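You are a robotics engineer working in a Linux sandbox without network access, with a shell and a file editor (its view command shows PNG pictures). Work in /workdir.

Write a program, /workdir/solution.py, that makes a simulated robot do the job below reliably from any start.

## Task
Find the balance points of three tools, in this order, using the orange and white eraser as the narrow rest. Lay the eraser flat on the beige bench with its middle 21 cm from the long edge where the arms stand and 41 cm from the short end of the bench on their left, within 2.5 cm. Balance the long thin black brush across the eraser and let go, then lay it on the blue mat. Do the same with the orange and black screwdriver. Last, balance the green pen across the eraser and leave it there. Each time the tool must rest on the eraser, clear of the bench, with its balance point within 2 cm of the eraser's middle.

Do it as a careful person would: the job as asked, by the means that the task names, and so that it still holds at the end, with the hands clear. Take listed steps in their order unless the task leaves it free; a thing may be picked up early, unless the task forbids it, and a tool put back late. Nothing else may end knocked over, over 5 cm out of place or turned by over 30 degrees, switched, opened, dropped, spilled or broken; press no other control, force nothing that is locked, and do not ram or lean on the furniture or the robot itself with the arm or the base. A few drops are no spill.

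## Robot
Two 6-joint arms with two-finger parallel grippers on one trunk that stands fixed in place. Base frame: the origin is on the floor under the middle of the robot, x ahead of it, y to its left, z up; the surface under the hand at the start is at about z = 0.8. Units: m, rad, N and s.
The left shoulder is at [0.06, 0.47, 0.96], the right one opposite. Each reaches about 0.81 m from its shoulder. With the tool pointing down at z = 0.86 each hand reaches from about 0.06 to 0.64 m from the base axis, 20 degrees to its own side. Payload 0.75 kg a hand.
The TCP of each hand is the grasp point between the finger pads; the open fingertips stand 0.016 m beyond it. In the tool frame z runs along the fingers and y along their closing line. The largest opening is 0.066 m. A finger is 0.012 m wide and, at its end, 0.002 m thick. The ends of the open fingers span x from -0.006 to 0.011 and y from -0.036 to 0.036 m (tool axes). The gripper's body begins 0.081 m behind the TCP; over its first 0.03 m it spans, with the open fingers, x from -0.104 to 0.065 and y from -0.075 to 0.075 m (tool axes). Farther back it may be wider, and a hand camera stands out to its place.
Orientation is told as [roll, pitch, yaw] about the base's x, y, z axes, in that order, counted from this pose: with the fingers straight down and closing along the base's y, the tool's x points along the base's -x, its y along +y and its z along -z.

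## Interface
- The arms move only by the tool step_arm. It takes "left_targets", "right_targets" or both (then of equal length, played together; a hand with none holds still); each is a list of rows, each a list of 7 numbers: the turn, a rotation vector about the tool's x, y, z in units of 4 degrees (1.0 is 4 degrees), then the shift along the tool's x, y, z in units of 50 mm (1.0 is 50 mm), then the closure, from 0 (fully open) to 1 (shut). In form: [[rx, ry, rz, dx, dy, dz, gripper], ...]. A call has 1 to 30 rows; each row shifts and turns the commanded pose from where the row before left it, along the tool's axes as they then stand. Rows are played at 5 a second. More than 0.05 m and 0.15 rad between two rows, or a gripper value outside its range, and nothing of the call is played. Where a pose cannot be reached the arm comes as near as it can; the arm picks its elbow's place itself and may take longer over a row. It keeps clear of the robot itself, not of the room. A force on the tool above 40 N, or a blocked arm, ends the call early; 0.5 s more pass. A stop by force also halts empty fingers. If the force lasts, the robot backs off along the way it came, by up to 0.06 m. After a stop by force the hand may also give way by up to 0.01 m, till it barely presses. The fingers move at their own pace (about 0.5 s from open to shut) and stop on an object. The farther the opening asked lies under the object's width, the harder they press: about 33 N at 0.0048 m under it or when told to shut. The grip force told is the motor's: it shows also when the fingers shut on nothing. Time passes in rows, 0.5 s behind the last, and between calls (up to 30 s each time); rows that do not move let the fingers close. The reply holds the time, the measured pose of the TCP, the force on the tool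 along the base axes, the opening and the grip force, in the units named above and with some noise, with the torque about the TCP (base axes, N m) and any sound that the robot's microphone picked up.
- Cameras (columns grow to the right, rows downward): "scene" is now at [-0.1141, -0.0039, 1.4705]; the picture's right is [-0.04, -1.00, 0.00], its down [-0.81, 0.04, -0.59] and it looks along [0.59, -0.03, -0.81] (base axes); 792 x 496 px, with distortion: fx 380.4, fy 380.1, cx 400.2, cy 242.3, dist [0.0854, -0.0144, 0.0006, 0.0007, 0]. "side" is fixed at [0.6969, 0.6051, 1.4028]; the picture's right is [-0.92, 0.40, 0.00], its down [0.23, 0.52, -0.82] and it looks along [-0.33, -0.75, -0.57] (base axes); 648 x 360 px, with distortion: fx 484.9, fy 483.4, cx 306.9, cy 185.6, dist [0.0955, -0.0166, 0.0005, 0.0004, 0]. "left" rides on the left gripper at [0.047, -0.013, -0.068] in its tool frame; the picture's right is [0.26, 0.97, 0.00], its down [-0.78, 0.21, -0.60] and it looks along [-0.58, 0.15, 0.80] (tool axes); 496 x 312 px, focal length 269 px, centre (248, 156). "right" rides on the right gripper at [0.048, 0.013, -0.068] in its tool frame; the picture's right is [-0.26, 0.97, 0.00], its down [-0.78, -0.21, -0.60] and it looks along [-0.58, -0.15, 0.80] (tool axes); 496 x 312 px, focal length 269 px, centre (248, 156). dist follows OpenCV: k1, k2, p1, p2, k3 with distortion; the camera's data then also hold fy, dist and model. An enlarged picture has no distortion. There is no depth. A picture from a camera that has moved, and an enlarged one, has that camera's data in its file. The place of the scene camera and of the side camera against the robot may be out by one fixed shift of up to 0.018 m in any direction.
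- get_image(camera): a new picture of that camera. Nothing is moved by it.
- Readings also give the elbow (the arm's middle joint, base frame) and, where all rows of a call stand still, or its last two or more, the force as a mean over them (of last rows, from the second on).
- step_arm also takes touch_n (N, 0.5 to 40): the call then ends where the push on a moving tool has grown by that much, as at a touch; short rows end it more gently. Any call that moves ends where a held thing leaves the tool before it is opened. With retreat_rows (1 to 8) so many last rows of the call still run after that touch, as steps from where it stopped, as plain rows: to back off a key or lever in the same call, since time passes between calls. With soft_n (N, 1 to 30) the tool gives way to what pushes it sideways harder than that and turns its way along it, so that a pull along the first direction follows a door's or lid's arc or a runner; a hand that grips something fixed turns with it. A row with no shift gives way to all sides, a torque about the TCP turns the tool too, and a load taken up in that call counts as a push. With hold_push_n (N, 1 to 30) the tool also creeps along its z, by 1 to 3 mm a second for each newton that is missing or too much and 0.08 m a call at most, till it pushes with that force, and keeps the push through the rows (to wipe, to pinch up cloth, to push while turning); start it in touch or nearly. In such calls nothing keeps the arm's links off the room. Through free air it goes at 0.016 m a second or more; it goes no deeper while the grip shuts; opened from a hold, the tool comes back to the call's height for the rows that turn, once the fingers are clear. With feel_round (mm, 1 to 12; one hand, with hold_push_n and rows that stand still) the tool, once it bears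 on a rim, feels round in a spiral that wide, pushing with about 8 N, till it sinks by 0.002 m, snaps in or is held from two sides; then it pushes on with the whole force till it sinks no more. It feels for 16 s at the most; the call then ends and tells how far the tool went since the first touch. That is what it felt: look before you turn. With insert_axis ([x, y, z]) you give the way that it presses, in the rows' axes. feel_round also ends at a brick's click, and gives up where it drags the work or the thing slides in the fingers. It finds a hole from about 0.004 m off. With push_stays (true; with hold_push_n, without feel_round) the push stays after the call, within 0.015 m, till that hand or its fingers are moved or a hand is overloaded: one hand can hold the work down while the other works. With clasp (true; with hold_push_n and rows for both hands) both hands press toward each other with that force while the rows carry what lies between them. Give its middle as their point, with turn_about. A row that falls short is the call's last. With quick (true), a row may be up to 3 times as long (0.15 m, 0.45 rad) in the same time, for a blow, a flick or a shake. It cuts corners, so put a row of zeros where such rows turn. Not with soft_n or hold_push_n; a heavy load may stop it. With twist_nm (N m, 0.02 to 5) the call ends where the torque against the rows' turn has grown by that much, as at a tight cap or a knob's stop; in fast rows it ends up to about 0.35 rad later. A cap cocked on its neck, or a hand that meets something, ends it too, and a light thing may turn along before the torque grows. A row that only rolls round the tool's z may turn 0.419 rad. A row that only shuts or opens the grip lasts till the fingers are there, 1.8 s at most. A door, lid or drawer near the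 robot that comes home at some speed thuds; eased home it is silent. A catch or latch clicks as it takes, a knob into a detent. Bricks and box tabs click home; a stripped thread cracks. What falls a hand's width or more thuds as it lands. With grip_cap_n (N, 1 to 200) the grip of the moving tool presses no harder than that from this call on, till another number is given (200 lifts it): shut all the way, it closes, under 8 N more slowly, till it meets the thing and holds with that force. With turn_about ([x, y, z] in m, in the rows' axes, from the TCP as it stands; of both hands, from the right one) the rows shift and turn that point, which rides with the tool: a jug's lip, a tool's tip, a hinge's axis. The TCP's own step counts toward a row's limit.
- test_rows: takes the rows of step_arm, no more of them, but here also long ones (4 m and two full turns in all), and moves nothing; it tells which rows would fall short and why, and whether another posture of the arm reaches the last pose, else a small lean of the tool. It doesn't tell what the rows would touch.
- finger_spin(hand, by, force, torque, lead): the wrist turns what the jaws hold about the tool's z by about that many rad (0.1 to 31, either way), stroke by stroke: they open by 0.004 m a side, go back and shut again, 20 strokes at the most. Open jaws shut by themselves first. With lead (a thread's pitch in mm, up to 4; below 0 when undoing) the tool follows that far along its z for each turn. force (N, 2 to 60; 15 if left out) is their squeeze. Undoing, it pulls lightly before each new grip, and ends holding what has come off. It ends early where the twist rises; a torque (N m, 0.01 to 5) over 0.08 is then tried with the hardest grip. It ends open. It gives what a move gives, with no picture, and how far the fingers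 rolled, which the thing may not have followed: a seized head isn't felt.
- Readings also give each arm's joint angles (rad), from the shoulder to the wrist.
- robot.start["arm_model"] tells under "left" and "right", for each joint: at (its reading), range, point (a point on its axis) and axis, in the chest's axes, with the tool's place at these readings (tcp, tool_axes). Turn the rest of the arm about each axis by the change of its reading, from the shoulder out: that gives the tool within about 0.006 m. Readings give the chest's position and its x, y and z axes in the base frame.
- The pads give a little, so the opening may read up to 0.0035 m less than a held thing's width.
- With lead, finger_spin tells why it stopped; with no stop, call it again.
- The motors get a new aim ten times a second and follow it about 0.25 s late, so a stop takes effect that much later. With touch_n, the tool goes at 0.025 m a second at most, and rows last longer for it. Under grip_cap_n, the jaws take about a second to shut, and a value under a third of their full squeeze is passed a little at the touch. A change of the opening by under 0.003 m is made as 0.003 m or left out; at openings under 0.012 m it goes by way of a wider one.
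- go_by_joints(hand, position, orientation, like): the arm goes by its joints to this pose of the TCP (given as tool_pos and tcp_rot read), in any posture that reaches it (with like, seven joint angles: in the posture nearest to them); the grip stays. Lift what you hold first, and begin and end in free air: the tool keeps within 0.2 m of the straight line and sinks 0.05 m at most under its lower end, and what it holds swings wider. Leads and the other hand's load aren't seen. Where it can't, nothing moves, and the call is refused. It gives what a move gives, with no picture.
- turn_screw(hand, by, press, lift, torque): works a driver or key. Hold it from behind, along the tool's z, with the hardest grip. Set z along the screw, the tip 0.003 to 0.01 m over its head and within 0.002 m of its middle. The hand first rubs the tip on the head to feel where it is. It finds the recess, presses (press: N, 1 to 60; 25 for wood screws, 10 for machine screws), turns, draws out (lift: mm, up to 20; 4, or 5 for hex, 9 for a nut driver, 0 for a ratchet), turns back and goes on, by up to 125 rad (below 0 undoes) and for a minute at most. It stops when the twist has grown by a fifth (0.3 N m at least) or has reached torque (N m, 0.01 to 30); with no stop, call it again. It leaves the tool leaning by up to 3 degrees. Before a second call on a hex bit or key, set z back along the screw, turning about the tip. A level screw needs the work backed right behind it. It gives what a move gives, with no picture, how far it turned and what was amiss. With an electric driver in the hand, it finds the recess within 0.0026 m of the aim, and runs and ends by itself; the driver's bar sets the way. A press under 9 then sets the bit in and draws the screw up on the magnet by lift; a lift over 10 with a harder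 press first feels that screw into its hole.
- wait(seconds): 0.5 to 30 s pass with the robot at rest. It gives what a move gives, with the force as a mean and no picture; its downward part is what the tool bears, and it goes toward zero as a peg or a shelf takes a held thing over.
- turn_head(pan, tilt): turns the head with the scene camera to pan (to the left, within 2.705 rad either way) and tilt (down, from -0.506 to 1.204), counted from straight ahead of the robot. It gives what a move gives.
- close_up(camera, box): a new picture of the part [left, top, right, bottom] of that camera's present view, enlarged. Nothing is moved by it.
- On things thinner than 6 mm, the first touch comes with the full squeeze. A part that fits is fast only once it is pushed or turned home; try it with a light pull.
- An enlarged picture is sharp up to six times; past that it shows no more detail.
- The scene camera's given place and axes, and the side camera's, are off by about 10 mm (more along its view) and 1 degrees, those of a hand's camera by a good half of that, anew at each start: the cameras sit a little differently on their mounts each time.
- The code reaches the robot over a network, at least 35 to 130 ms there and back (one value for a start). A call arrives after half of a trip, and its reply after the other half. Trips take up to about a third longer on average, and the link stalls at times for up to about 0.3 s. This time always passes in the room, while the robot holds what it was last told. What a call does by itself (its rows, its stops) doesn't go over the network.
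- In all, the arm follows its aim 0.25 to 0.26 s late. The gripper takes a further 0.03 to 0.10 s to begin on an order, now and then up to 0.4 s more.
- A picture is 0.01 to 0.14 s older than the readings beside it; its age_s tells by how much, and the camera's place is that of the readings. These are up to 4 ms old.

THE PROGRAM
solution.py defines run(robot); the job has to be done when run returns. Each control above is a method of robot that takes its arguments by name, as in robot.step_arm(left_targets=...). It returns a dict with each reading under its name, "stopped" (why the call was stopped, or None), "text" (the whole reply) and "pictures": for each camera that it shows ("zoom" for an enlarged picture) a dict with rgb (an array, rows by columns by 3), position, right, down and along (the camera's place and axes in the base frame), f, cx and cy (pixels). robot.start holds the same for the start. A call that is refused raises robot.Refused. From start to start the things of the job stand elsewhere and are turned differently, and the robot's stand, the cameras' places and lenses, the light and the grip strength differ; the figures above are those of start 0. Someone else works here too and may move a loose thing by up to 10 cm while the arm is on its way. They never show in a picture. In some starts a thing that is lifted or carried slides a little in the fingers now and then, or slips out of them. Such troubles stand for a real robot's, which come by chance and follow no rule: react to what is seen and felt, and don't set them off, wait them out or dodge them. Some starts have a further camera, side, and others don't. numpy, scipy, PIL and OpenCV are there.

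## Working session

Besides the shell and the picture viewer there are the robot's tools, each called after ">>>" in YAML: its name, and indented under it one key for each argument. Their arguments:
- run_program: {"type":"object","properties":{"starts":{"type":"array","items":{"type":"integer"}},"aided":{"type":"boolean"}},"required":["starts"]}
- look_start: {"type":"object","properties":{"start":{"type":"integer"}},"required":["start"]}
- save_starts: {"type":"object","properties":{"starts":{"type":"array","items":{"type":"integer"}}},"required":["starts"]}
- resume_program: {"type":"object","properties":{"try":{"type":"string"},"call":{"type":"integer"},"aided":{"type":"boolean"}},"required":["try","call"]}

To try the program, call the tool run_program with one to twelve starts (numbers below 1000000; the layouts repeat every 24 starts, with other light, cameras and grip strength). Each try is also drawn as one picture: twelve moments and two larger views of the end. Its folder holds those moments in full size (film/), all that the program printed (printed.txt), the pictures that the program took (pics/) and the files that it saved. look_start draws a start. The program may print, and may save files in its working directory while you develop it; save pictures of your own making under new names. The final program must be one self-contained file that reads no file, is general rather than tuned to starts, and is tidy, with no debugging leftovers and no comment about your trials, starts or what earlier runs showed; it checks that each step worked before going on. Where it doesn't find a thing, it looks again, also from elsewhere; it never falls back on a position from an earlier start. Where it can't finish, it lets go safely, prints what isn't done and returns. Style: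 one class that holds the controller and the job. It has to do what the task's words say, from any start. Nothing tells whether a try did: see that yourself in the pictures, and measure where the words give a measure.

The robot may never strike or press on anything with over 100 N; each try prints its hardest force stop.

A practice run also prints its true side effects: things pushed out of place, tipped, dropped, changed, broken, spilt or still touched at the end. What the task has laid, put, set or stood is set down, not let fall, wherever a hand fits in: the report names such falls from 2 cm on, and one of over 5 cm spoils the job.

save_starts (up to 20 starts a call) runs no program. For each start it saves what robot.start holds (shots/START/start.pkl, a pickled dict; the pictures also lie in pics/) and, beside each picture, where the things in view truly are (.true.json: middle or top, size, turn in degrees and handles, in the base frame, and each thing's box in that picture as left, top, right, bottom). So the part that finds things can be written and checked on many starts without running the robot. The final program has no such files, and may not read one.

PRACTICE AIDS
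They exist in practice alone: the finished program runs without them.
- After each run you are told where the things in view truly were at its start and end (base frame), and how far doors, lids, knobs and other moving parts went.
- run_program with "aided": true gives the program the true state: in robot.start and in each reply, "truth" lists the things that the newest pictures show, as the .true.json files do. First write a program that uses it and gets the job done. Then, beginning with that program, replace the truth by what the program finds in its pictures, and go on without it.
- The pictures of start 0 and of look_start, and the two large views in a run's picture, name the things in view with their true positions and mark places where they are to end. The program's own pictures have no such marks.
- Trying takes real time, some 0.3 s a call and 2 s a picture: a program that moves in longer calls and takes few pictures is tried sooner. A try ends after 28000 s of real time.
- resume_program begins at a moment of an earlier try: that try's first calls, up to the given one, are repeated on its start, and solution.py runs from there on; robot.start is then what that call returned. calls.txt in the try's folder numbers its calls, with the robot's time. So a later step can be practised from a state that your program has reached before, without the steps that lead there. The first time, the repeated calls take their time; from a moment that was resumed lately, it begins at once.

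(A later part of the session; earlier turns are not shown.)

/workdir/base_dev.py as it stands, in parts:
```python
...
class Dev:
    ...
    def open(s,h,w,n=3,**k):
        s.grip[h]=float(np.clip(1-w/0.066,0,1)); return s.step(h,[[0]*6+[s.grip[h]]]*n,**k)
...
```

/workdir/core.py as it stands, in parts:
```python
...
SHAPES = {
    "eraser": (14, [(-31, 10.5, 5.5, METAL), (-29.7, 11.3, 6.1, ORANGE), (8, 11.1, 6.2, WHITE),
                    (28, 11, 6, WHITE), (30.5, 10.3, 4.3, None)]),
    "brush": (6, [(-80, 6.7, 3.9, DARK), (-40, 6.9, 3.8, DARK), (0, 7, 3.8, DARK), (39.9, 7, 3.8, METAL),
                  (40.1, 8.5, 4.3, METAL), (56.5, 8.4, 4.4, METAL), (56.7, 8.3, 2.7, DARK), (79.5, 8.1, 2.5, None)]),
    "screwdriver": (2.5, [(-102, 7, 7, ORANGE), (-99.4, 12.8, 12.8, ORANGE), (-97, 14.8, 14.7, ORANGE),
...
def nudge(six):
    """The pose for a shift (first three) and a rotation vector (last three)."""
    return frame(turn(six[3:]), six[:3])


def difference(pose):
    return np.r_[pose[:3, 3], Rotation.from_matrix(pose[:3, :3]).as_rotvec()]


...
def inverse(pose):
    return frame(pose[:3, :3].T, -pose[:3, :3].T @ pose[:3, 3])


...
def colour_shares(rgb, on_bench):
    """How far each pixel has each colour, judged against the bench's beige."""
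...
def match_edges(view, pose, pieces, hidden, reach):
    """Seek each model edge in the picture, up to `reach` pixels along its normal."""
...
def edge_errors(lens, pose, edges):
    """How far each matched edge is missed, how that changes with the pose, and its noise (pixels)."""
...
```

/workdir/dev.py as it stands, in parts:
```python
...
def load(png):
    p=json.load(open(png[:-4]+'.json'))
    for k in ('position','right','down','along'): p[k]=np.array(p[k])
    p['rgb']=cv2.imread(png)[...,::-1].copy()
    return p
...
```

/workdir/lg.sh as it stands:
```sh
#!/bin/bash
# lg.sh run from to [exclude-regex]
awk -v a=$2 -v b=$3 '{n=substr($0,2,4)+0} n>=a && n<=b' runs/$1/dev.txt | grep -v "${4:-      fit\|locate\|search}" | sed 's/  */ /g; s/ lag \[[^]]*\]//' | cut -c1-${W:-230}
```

>>> run_program:
  starts: [4,5,6,9,11,1]
  aided: true

```text
start 4: the program ran to its end; ended at 377 s after 369 calls; force stops 0; side effects: none; picture: runs/010_start4/film.png
truly, at the start (base frame, m): eraser middle [0.395, -0.038, 0.806], turned 180.0 degrees; test bench top [0.61, -0.65, 0.8], turned 180.0 degrees; flux brush middle [0.458, 0.064, 0.804], turned 180.0 degrees; rework mat top [0.699, -0.13, 0.802], turned -169.0 degrees; cross screwdriver middle [0.443, 0.141, 0.815], turned 180.0 degrees; pen middle [0.302, -0.307, 0.805], turned 180.0 degrees
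truly, at the end (base frame, m): eraser middle [0.42, -0.201, 0.806], turned 180.0 degrees; test bench top [0.61, -0.65, 0.8], turned 180.0 degrees; flux brush middle [0.655, -0.119, 0.807], turned 40.0 degrees; rework mat top [0.699, -0.13, 0.802], turned -169.0 degrees; cross screwdriver middle [0.698, -0.181, 0.818], turned 26.0 degrees; pen middle [0.417, -0.2, 0.817], turned -91.0 degrees; small board tray middle [0.612, -0.575, 0.832], turned 180.0 degrees
truly, parts that move: tray clamp air switch turns from 0 (shut) to 90 (open) degrees: 0 at the start, 0 to 0 on the way, 0 at the end
The brush balances -1 mm from its middle toward its tip.
BAL brush True under 11.3 pitch -0.3 eraser at [-1.  -1.9] true [ 0. -2.] tilt 0 [0.812, 0.821]
The screwdriver balances -17 mm from its middle toward its tip.
BAL screwdriver True under 5.9 pitch 2.3 eraser at [-12.4  -1.4] true [-10.9  -1.8] tilt 6 [0.801, 0.854]
The pen balances +0 mm from its middle toward its tip.
BAL pen True under 11.8 pitch -0.5 eraser at [1.5 1.1] true [0.9 3. ] tilt 0 [0.812, 0.822]
Done: the brush and the screwdriver lie on the mat, and the pen is balanced.

start 5: the program ran to its end; ended at 402 s after 391 calls; force stops 0; side effects: none; picture: runs/010_start5/film.png
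truly, at the start (base frame, m): eraser middle [0.278, -0.068, 0.806], turned 180.0 degrees; test bench top [0.61, -0.55, 0.8], turned 180.0 degrees; flux brush middle [0.302, 0.03, 0.804], turned 180.0 degrees; rework mat top [0.611, -0.197, 0.802], turned -1.0 degrees; cross screwdriver middle [0.407, 0.259, 0.815], turned 180.0 degrees; pen middle [0.365, -0.187, 0.805], turned 180.0 degrees; rework mat middle [0.611, -0.197, 0.801], turned -1.0 degrees; small board tray middle [0.612, -0.475, 0.832], turned 180.0 degrees
truly, at the end (base frame, m): eraser middle [0.419, -0.096, 0.806], turned -180.0 degrees; test bench top [0.61, -0.55, 0.8], turned 180.0 degrees; flux brush middle [0.572, -0.166, 0.807], turned -151.0 degrees; rework mat top [0.612, -0.197, 0.802], turned -1.0 degrees; cross screwdriver middle [0.611, -0.218, 0.818], turned 30.0 degrees; pen middle [0.419, -0.096, 0.817], turned -90.0 degrees; small board tray middle [0.612, -0.475, 0.832], turned 180.0 degrees
truly, parts that move: tray clamp air switch turns from 0 (shut) to 90 (open) degrees: 0 at the start, 0 to 0 on the way, 0 at the end; main switch turns from 0 (shut) to 90 (open) degrees: 90 at the start, 90 to 90 on the way, 90 at the end
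The brush balances -1 mm from its middle toward its tip.
BAL brush True under 11.9 pitch 0.0 eraser at [-2.9  0.4] true [-3.   0.9] tilt 0 [0.812, 0.821]
The screwdriver balances -17 mm from its middle toward its tip.
BAL screwdriver True under 15.1 pitch -0.1 eraser at [-19.7  -3.6] true [-17.    0.6] tilt 3 [0.806, 0.849]
Setback: the right arm stopped: stopped in row 9 (right hand): the held thing left the tool; the commanded pose is now the measured one.
Setback: the screwdriver isn't in the fingers.
The pen balances +0 mm from its middle toward its tip.
BAL pen True under 12.6 pitch -0.0 eraser at [ 0.1 -0.5] true [0. 0.] tilt 0 [0.812, 0.822]
Done: the brush and the screwdriver lie on the mat, and the pen is balanced.

start 6: the program ran to its end; ended at 337 s after 322 calls; force stops 0; side effects: none; picture: runs/010_start6/film.png
truly, at the start (base frame, m): eraser middle [0.258, -0.031, 0.806], turned 180.0 degrees; test bench top [0.61, -0.6, 0.8], turned 180.0 degrees; flux brush middle [0.368, 0.053, 0.804], turned 180.0 degrees; rework mat top [0.624, -0.147, 0.802], turned 3.0 degrees; cross screwdriver middle [0.333, 0.199, 0.815], turned 180.0 degrees; pen middle [0.432, -0.35, 0.805], turned 180.0 degrees; rework mat middle [0.624, -0.147, 0.801], turned 3.0 degrees; small board tray middle [0.612, -0.525, 0.832], turned 180.0 degrees
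truly, at the end (base frame, m): eraser middle [0.42, -0.15, 0.806], turned 180.0 degrees; test bench top [0.61, -0.6, 0.8], turned 180.0 degrees; flux brush middle [0.552, -0.109, 0.807], turned -133.0 degrees; rework mat top [0.624, -0.147, 0.802], turned 3.0 degrees; cross screwdriver middle [0.594, -0.149, 0.818], turned 48.0 degrees; pen middle [0.42, -0.15, 0.817], turned -90.0 degrees; small board tray middle [0.612, -0.525, 0.832], turned 180.0 degrees
truly, parts that move: tray clamp air switch turns from 0 (shut) to 90 (open) degrees: 0 at the start, 0 to 0 on the way, 0 at the end
Setback: the eraser isn't where it was.
The brush balances -1 mm from its middle toward its tip.
BAL brush True under 12.1 pitch 0.2 eraser at [-2.4 -0.3] true [-2.  0.] tilt 0 [0.812, 0.821]
The screwdriver balances -17 mm from its middle toward its tip.
BAL screwdriver True under 15.0 pitch 1.4 eraser at [-18.3  -7.8] true [-14.8  -4.8] tilt 4 [0.805, 0.85]
The pen balances +0 mm from its middle toward its tip.
BAL pen True under 12.6 pitch 0.0 eraser at [ 0.5 -1.6] true [0. 0.] tilt 0 [0.812, 0.822]
Done: the brush and the screwdriver lie on the mat, and the pen is balanced.

start 9: the program ran to its end; ended at 357 s after 348 calls; force stops 0; side effects: none; picture: runs/010_start9/film.png
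truly, at the start (base frame, m): eraser middle [0.265, -0.104, 0.806], turned 180.0 degrees; test bench top [0.61, -0.65, 0.8], turned 180.0 degrees; flux brush middle [0.451, -0.008, 0.804], turned 180.0 degrees; rework mat top [0.661, -0.164, 0.802], turned 89.0 degrees; cross screwdriver middle [0.376, 0.115, 0.815], turned 180.0 degrees; pen middle [0.464, -0.422, 0.805], turned 180.0 degrees; small board tray middle [0.612, -0.575, 0.832], turned 180.0 degrees; rework mat middle [0.661, -0.164, 0.801], turned 89.0 degrees
truly, at the end (base frame, m): eraser middle [0.419, -0.2, 0.806], turned -180.0 degrees; test bench top [0.61, -0.65, 0.8], turned 180.0 degrees; flux brush middle [0.631, -0.141, 0.807], turned -136.0 degrees; rework mat top [0.661, -0.164, 0.802], turned 89.0 degrees; cross screwdriver middle [0.661, -0.195, 0.818], turned 43.0 degrees; pen middle [0.417, -0.199, 0.817], turned -89.0 degrees; small board tray middle [0.612, -0.575, 0.832], turned 180.0 degrees
truly, parts that move: tray clamp air switch turns from 0 (shut) to 90 (open) degrees: 0 at the start, 0 to 0 on the way, 0 at the end
The brush balances -1 mm from its middle toward its tip.
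BAL brush True under 11.9 pitch -0.0 eraser at [-1.1 -1.1] true [-1. -1.] tilt 0 [0.812, 0.821]
Setback: the right arm stopped: stopped in row 4 (right hand): the held thing left the tool; the commanded pose is now the measured one.
Setback: the screwdriver isn't in the fingers.
The screwdriver balances -17 mm from its middle toward its tip.
BAL screwdriver True under 8.4 pitch -0.3 eraser at [-16.9  -2.2] true [-16.   -0.6] tilt 22 [0.801, 0.854]
The pen balances +0 mm from its middle toward its tip.
BAL pen True under 12.3 pitch -0.2 eraser at [1.  0.3] true [1. 2.] tilt 0 [0.812, 0.822]
Done: the brush and the screwdriver lie on the mat, and the pen is balanced.

start 11: the program ran to its end; ended at 438 s after 403 calls; force stops 0; side effects: none; picture: runs/010_start11/film.png
truly, at the start (base frame, m): eraser middle [0.315, -0.142, 0.806], turned 180.0 degrees; test bench top [0.61, -0.55, 0.8], turned 180.0 degrees; flux brush middle [0.281, 0.16, 0.804], turned 180.0 degrees; rework mat top [0.621, -0.099, 0.802], turned 1.0 degrees; cross screwdriver middle [0.378, 0.09, 0.815], turned 180.0 degrees; pen middle [0.394, -0.181, 0.805], turned 180.0 degrees; rework mat middle [0.621, -0.099, 0.801], turned 1.0 degrees
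truly, at the end (base frame, m): eraser middle [0.419, -0.099, 0.806], turned -180.0 degrees; test bench top [0.61, -0.55, 0.8], turned 180.0 degrees; flux brush middle [0.547, -0.059, 0.807], turned 46.0 degrees; rework mat top [0.619, -0.097, 0.802], turned 1.0 degrees; cross screwdriver middle [0.609, -0.115, 0.818], turned 31.0 degrees; pen middle [0.42, -0.099, 0.817], turned -90.0 degrees; small board tray middle [0.612, -0.475, 0.832], turned 180.0 degrees
truly, parts that move: tray clamp air switch turns from 0 (shut) to 90 (open) degrees: 0 at the start, 0 to 0 on the way, 0 at the end
The brush balances -1 mm from its middle toward its tip.
BAL brush True under 11.4 pitch -0.2 eraser at [-1.1  0.5] true [-1.  1.] tilt 0 [0.812, 0.821]
The screwdriver balances -17 mm from its middle toward its tip.
BAL screwdriver True under 15.3 pitch 1.4 eraser at [-18.2  -6.5] true [-14.   -0.8] tilt 5 [0.804, 0.851]
The pen balances +0 mm from its middle toward its tip.
BAL pen True under 11.9 pitch -0.2 eraser at [ 1.  -1.9] true [ 0. -1.] tilt 0 [0.812, 0.822]
Done: the brush and the screwdriver lie on the mat, and the pen is balanced.

start 1: the program ran to its end; ended at 350 s after 325 calls; force stops 0; side effects: none; picture: runs/010_start1/film.png
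truly, at the start (base frame, m): eraser middle [0.348, -0.079, 0.806], turned 180.0 degrees; test bench top [0.61, -0.6, 0.8], turned 180.0 degrees; flux brush middle [0.36, 0.01, 0.804], turned 180.0 degrees; rework mat top [0.624, -0.1, 0.802], turned 153.0 degrees; cross screwdriver middle [0.4, 0.247, 0.815], turned 180.0 degrees; pen middle [0.277, -0.381, 0.805], turned 180.0 degrees; rework mat middle [0.624, -0.1, 0.801], turned 153.0 degrees
truly, at the end (base frame, m): eraser middle [0.418, -0.15, 0.806], turned 180.0 degrees; test bench top [0.61, -0.6, 0.8], turned 180.0 degrees; flux brush middle [0.638, -0.139, 0.807], turned -162.0 degrees; rework mat top [0.624, -0.1, 0.802], turned 153.0 degrees; cross screwdriver middle [0.598, -0.086, 0.818], turned 19.0 degrees; pen middle [0.415, -0.15, 0.817], turned -90.0 degrees; small board tray middle [0.612, -0.525, 0.832], turned 180.0 degrees
truly, parts that move: tray clamp air switch turns from 0 (shut) to 90 (open) degrees: 0 at the start, 0 to 0 on the way, 0 at the end
The brush balances -1 mm from its middle toward its tip.
BAL brush True under 12.1 pitch -0.0 eraser at [-0.3 -0.9] true [0. 0.] tilt 0 [0.812, 0.821]
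Setback: the screwdriver isn't where it was.
The screwdriver balances -17 mm from its middle toward its tip.
BAL screwdriver True under 8.8 pitch 0.1 eraser at [-16.3  -1.6] true [-14.9  -2.8] tilt 4 [0.805, 0.85]
The pen balances +0 mm from its middle toward its tip.
BAL pen True under 12.7 pitch -0.3 eraser at [0.4 0.9] true [0. 3.] tilt 0 [0.812, 0.822]
Done: the brush and the screwdriver lie on the mat, and the pen is balanced.
```

```bash
cd /workdir && cat > t7.py <<'EOF'
# shape regression from dumped fits
import sys, pickle, glob, core
from core import *
np.set_printoptions(precision=2, suppress=True, linewidth=200)
name=sys.argv[1]; D=[]
for f in sorted(glob.glob('runs/010_start*/fits.pkl')):
    if 'start9' in f: continue
    fh=open(f,'rb'); k=0
    while True:
        try: n,cam,nm,holder,pose,fl,c,hid,rgb=pickle.load(fh)
        except EOFError: break
        if nm!=name or rgb is None: continue
        k+=1
        if k%2 or k>26: continue
        D.append([cam,pose,SimpleNamespace(f=fl,centre=c),hid,rgb])
print(len(D),'views')
def view(d):
    rgb=np.float32(cv2.imdecode(d[4],1)); return SimpleNamespace(rgb=rgb,lens=d[2],shares=colour_shares(rgb,np.ones(rgb.shape[:2],bool))),cv2.imdecode(d[3],0)>0
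power,st=SHAPES[name]; cols=[s[3] for s in st]; ns=len(st); NH=int(sys.argv[2]); K=[int(k) for k in sys.argv[3:]]
P0=np.r_[[s[0] for s in st],[(s[1]+s[2])/2*1.03 for s in st],np.zeros(2*len(K))]; P=P0.copy()
def harm(a): return np.array([f(k*a) for k in K for f in (np.cos,np.sin)]).reshape(2*len(K),len(a)).T
def mk(P):
    a=(np.arange(36)+.5)*np.pi/18; c=np.c_[np.cos(a),np.sin(a)]; sec=c*(1+harm(a)@P[2*ns:])[:,None]
    rings=[np.c_[np.full(36,P[i]),(sec if i<NH else c)*P[ns+i]]/1000 for i in range(ns)]
    return [(np.vstack(rings[i:i+2]),cols[i]) for i in range(ns-1)]
cur=[d[1] for d in D]
for it in range(7):
    n=len(P); H=np.diag(np.r_[np.full(ns,.5),np.full(ns,.3),np.full(2*len(K),100)]); g=H@(P0-P)
    a=np.zeros(n); a[0]=1; H+=300*np.outer(a,a); g+=300*a*(P0[0]-P[0]); a=np.zeros(n); a[ns-1]=1; H+=300*np.outer(a,a); g+=300*a*(P0[ns-1]-P[ns-1])
    for i in range(ns-1):
        if P0[i+1]-P0[i]<.5: a=np.zeros(n); a[i]=-1; a[i+1]=1; H+=1e4*np.outer(a,a)
    pcs=mk(P); sh={'scene':[],'hand':[]}; rms=[]
    for j,d in enumerate(D):
        v,hid=view(d); e=match_edges(v,cur[j],pcs,hid,6 if it<2 else 4)
        if len(e.points)<30: continue
        m,S,noise=edge_errors(v.lens,cur[j],e); sh['scene' if d[0]=='scene' else 'hand'].append((np.abs(m)<2.5*noise).sum()/e.sought); rms.append(np.mean(np.minimum((m/noise)**2,9)))
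        w=min(1,60/len(m))/(noise**2+m**2/2); p=e.points*1000; i=np.clip(np.searchsorted(P[:ns],p[:,0])-1,0,ns-2); t=np.clip((p[:,0]-P[i])/(P[i+1]-P[i]),0,1)
        r=np.hypot(p[:,1],p[:,2]); ang=np.arctan2(p[:,2],p[:,1]); sr=(S[:,1]*np.cos(ang)+S[:,2]*np.sin(ang))/1000; sx=S[:,0]/1000
        Jm=np.zeros((len(m),n)); R=np.arange(len(m))
        Jm[R,i]+=sx*(1-t); Jm[R,i+1]+=sx*t; Jm[R,ns+i]+=sr*(1-t); Jm[R,ns+i+1]+=sr*t
        Jm[:,2*ns:]=harm(ang)*(sr*r*((i<NH)*(1-t)+(i+1<NH)*t))[:,None]
        pr=np.diag(1/np.array([.002,.002,.002,.04,.02,.02])**2); off=difference(inverse(cur[j])@d[1])
        A=np.linalg.inv(S.T*w@S+pr); B=S.T*w@Jm; b=S.T*w@m+pr@off
        H+=Jm.T*w@Jm-B.T@A@B; g+=Jm.T*w@m-B.T@A@b; d[5:]=[(A,B,b)]
    dP=np.linalg.solve(H,g); P+=dP
    for j,d in enumerate(D):
        if len(d)>5: A,B,b=d[5]; cur[j]=cur[j]@nudge(A@(b-B@dP))
    print(it,{k:round(np.mean(v),3) for k,v in sh.items()},round(np.sqrt(np.mean(rms)),3))
print([(round(float(P[i]),1),round(float(P[ns+i]),1)) for i in range(ns)]); print(dict(zip(K,(P[2*ns:].reshape(-1,2)*100).round(1).tolist())))
EOF
(python3 t7.py screwdriver 7 2 3 4 5 6 > o1.txt 2>&1 &) ; python3 t7.py screwdriver 12 2 3 4 5 6; sleep 3; cat o1.txt
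```

```text
65 views
0 {'scene': np.float64(0.685), 'hand': np.float64(0.826)} 1.456
1 {'scene': np.float64(0.797), 'hand': np.float64(0.882)} 0.94
2 {'scene': np.float64(0.811), 'hand': np.float64(0.887)} 0.829
3 {'scene': np.float64(0.816), 'hand': np.float64(0.89)} 0.804
4 {'scene': np.float64(0.815), 'hand': np.float64(0.891)} 0.796
5 {'scene': np.float64(0.821), 'hand': np.float64(0.89)} 0.783
6 {'scene': np.float64(0.818), 'hand': np.float64(0.889)} 0.787
[(-102.0, 6.6), (-98.9, 13.4), (-95.2, 16.2), (-86.0, 16.5), (-71.5, 16.6), (-48.3, 16.4), (-39.5, 15.6), (-25.0, 12.8), (-18.1, 12.4), (-7.8, 13.6), (-3.6, 12.5), (-1.3, 10.2), (-1.2, 2.4), (44.9, 5.0), (86.3, 2.9), (98.9, 2.8), (102.3, 0.8)]
{2: [-0.6, 0.7], 3: [1.0, 0.6], 4: [-2.8, 1.6], 5: [-0.4, -0.6], 6: [-0.5, 0.2]}
65 views
0 {'scene': np.float64(0.685), 'hand': np.float64(0.826)} 1.456
1 {'scene': np.float64(0.79), 'hand': np.float64(0.871)} 1.028
2 {'scene': np.float64(0.807), 'hand': np.float64(0.873)} 0.932
3 {'scene': np.float64(0.811), 'hand': np.float64(0.876)} 0.908
4 {'scene': np.float64(0.813), 'hand': np.float64(0.879)} 0.894
5 {'scene': np.float64(0.816), 'hand': np.float64(0.878)} 0.889
6 {'scene': np.float64(0.812), 'hand': np.float64(0.877)} 0.888
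[(-102.0, 6.7), (-99.0, 13.2), (-95.3, 15.9), (-85.9, 16.3), (-71.2, 16.4), (-48.3, 16.2), (-39.2, 15.4), (-25.0, 12.7), (-18.8, 12.2), (-7.6, 13.3), (-3.7, 12.8), (-1.3, 10.3), (-1.2, 2.4), (44.9, 5.0), (86.2, 2.9), (98.8, 2.9), (102.3, 0.8)]
{2: [1.0, -1.0], 3: [-0.4, 0.3], 4: [-2.5, 2.7], 5: [0.3, -0.4], 6: [-0.7, -0.1]}
```

```bash
cd /workdir && for s in 4 11; do n=$(grep "BAL screw" runs/010_start$s/dev.txt | cut -c2-4); W=290 ./lg.sh 010_start$s $((n-22)) $n "fit\|locate\|search\|look.* eraser" ; done | sed 's/inhand//'
```

```text
[255 266] look scene screwdriver [ 419.8 -179.4 839.2] h90.0 p0.5 ERR [ 1.8 3.6 -3.8] h-1.0 tilt 4 [0.82, 0.867]  [-42.8 0.7 6.3] [0.1 0.7]
[256 268] move right by [ 1. -1.5 -8.3] err [ 0.9 -2.7 -0.2] [ 0.2 -0.1 -0.2] tips 19.9 F[2.1, 1.0, 4.6] w31.6
[257 269] move right by [-0.9 2.7 0.2] err [-0.7 -2.2 -2.9] [-0.2 0.2 -0.2] tips 17.2 F[-12.0, -9.9, 0.1] w31.6
[258 270] move right by [0.7 2.2 2.9] err [-0.4 -1.4 -1.7] [-0.3 0.2 0.5] tips 18.4 F[0.8, -1.0, -9.3] w31.6
[259 271] move right by [0.4 1.4 1.7] err [0.6 0.3 0.6] [ 0.1 0. -0.4] tips 20.7 F[0.5, -0.1, -8.8] w31.6
[260 271] look right screwdriver [ 421. -180.6 830.8] h90.6 p-0.4 ERR [ 2. 3.4 -4.2] h-0.4 tilt 4 [0.813, 0.857]  [-42.8 0.7 6.6] [0.1 1.1]
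[261 271] look scene screwdriver [ 421. -179.5 830.7] h95.6 p6.2 ERR [ 2. 4.5 -4.3] h4.6 tilt 4 [0.813, 0.857]  [-43.9 0.7 6.8] [ 4.7 -5.3]
[262 274] move right by [-4.4 -0.4 1.6] err [-0.2 1.2 0.6] [ 0.1 -0. -0.1] tips 22.7 F[-12.4, -10.5, 0.4] w31.6
[263 274] over right w31.6 g18.0 tips 22.7 F[-12.4, -10.5, 0.4] screwdriver [ 420.3 -179.6 828.1] h90.3 p0.0 ERR [ 1.3 4.4 -3.9] h4.3 tilt 3 [0.812, 0.853]  [-43.9 0.7 6.8] [ 4.7 -5.3] TRUE [0.419, -0.184, 0.832] 86.0 eraser [0.42, -0.2, 0.806] 180.0
[264 275] move right by [ 0.2 -1.2 -3.6] err [ 0.3 -1.2 -0.4] [0.2 0.2 0.2] tips 18.7 F[1.4, 3.6, 5.6] w31.6
[266 276] set right w31.6 g18.3 tips 18.8 F[-0.7, 0.5, -0.2] screwdriver [ 421.4 -182.6 824. ] h90.1 p-0.3 ERR [ 2.4 4.4 -4. ] h4.1 tilt 3 [0.807, 0.849]  [-43.9 0.7 6.8] [ 4.7 -5.3] TRUE [0.419, -0.187, 0.828] 86.0 eraser [0.42, -0.2, 0.806] 180.0
[268 277] loosed right w37.5 g0.0 tips 18.7 F[8.2, 5.9, 2.1] screwdriver [ 421.4 -182.6 822.3] h90.1 p-3.4 ERR [ 2.4 7.4 -5.7] h4.1 tilt 7 [0.801, 0.855] TRUE [0.419, -0.19, 0.828] 86.0 eraser [0.42, -0.2, 0.806] 180.0
[270 278] opened right w59.5 g0.0 tips 18.7 F[-5.2, -3.1, -0.1] screwdriver [ 421.4 -182.6 822.3] h90.1 p-3.4 ERR [ 2.4 6.4 -5.7] h4.1 tilt 6 [0.801, 0.854] TRUE [0.419, -0.189, 0.828] 86.0 eraser [0.42, -0.2, 0.806] 180.0
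[271 280] move right by [ 0. 0. 40.] err [-0.6 0.5 -1.2] [-0.4 -0.1 -0.1] tips 57.6 F[-0.9, 0.1, -9.1] w59.5
[272 281] move right by [ 0. 0. 46.2] err [-1.3 0.4 -0.3] [-0.2 0. -0.1] tips 103.6 F[0.0, 0.4, -9.4] w59.5
[274 284] move right by [ -1.9 -37.7 -1.5] err [-1.2 0.9 -2.7] [-0.2 0.2 0. ] tips 101.2 F[14.4, 9.7, -1.1] w65.4
[276 287] look right screwdriver [ 419.9 -186.1 824.5] h85.2 p2.3 ERR [ 0.9 2.9 -3.5] h-0.8 tilt 6 [0.801, 0.854]
[277 287] look scene screwdriver [ 420.1 -186.1 824.5] h85.2 p2.3 ERR [ 1.1 2.9 -3.5] h-0.8 tilt 6 [0.801, 0.854]
[277 287] BAL screwdriver True under 5.9 pitch 2.3 eraser at [-12.4 -1.4] true [-10.9 -1.8] tilt 6 [0.801, 0.854]
[277 287] plan screwdriver->mat cost 6.3 right at [-76.9 0. 8.8] way 1.0 tilt 25 open 60 goal [ 697.2 -178.4 815.1] h26 q [[1.83, 0.71, 0.72, -1.69], [0.84, 0.01, 0.87, -0.03]] (0.1s)
[291 322] look right screwdriver [423.3 -86.5 837. ] h89.9 p-0.4 ERR [ 6.3 -4.5 -4. ] h-1.1 tilt 4 [0.819, 0.864]  [-42.4 -0.1 8.2] [-0.8 1.2]
[292 322] look scene screwdriver [422.6 -84.6 838.2] h89.3 p-1.1 ERR [ 5.6 -2.6 -2.8] h-1.7 tilt 4 [0.819, 0.863]  [-44.4 0.2 7.5] [-1.4 1.9]
[293 324] move right by [ 2.6 -2.3 -8.6] err [-0.4 -1.5 -2.3] [0. 0.2 0.1] tips 18.0 F[2.3, 2.5, 3.8] w32.0
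[294 325] move right by [0.4 1.5 2.3] err [-0.9 -0.5 -2.7] [-0.4 -0. -0.4] tips 17.4 F[-14.2, -11.9, -0.5] w32.0
[295 326] move right by [0.9 0.5 2.7] err [ 0.8 -0.5 -0.3] [-0.1 0.2 0.1] tips 20.0 F[-2.5, -0.9, -8.6] w32.0
[296 326] look right screwdriver [426. -88.9 829.2] h90.2 p0.0 ERR [ 6. -3.9 -3.8] h-0.8 tilt 4 [0.81, 0.856]  [-42.5 -0.1 8.7] [-0.8 1.7]
[297 326] look scene screwdriver [426.1 -87.9 829.1] h90.1 p-0.1 ERR [ 6.1 -2.9 -3.9] h-0.9 tilt 4 [0.81, 0.856]  [-42.6 -0.1 8.7] [-0.8 1.7]
[298 328] move right by [-1.8 1. -1.6] err [-0.5 -0.6 -0.4] [-0.2 -0. -0.2] tips 18.3 F[16.6, 13.1, -4.5] w32.0
[299 328] over right w32.0 g18.1 tips 18.3 F[16.6, 13.1, -4.5] screwdriver [423.9 -87.5 827.2] h90.1 p0.0 ERR [ 5.9 -3.5 -3.8] h-0.9 tilt 4 [0.808, 0.854]  [-42.6 -0.1 8.7] [-0.8 1.7] TRUE [0.418, -0.084, 0.831] 91.0 eraser [0.419, -0.1, 0.806] -180.0
[300 329] move right by [ 0.5 0.6 -2.6] err [-0.9 -1.5 -0.8] [0.2 0.1 0.2] tips 14.9 F[-4.1, -4.7, 5.0] w32.0
[302 330] set right w32.0 g18.1 tips 14.8 F[7.6, 7.6, 2.2] screwdriver [423.9 -88.4 823.6] h89.7 p0.0 ERR [ 5.9 -3.4 -4.4] h-1.3 tilt 5 [0.804, 0.852]  [-42.6 -0.1 8.7] [-0.8 1.7] TRUE [0.418, -0.085, 0.828] 91.0 eraser [0.419, -0.1, 0.806] -180.0
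[304 332] loosed right w38.0 g0.0 tips 12.3 F[8.5, 7.2, 1.0] screwdriver [423.9 -88.4 822.3] h89.7 p-3.4 ERR [ 5.9 -3.4 -5.7] h-1.3 tilt 5 [0.804, 0.851] TRUE [0.418, -0.085, 0.828] 91.0 eraser [0.419, -0.099, 0.806] -180.0
[306 334] opened right w59.8 g0.1 tips 12.3 F[6.6, 7.2, 0.5] screwdriver [423.9 -88.4 822.3] h89.7 p-3.4 ERR [ 5.9 -3.4 -5.7] h-1.3 tilt 5 [0.804, 0.851] TRUE [0.418, -0.085, 0.828] 91.0 eraser [0.419, -0.099, 0.806] -180.0
[307 336] move right by [ 0. 0. 40.] err [-1.4 -1.7 -2.1] [-0. 0.2 0.3] tips 50.1 F[-0.8, -1.8, -8.7] w59.8
[308 337] move right by [ 0. -0. 53.6] err [ 2.3 -0.4 4.7] [ 0.3 -0.2 0.1] tips 108.5 F[-0.5, -1.2, -8.3] w59.8
[310 340] move right by [ 0.4 -34. -5.5] err [-0.9 0.8 0.5] [ 0.2 0.1 -0.2] tips 104.4 F[15.7, 13.0, -0.2] w66.0
[312 343] look right screwdriver [423.9 -90.7 825.3] h90.1 p0.0 ERR [ 5.9 -5.7 -2.7] h-0.9 tilt 5 [0.804, 0.851]
[313 343] look scene screwdriver [416.1 -86.4 832.8] h90.4 p1.4 ERR [-1.9 -1.4 4.8] h-0.6 tilt 5 [0.804, 0.851]
[313 343] BAL screwdriver True under 15.3 pitch 1.4 eraser at [-18.2 -6.5] true [-14. -0.8] tilt 5 [0.804, 0.851]
[313 343] plan screwdriver->mat cost 2.4 right at [-70.5 0. 8.7] way 1.0 tilt 18 open 60 goal [ 615.1 -123.9 815. ] h31 q [[1.58, 0.36, 0.7, -1.21], [0.96, -0.01, 0.95, 0.02]] (0.1s)
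```

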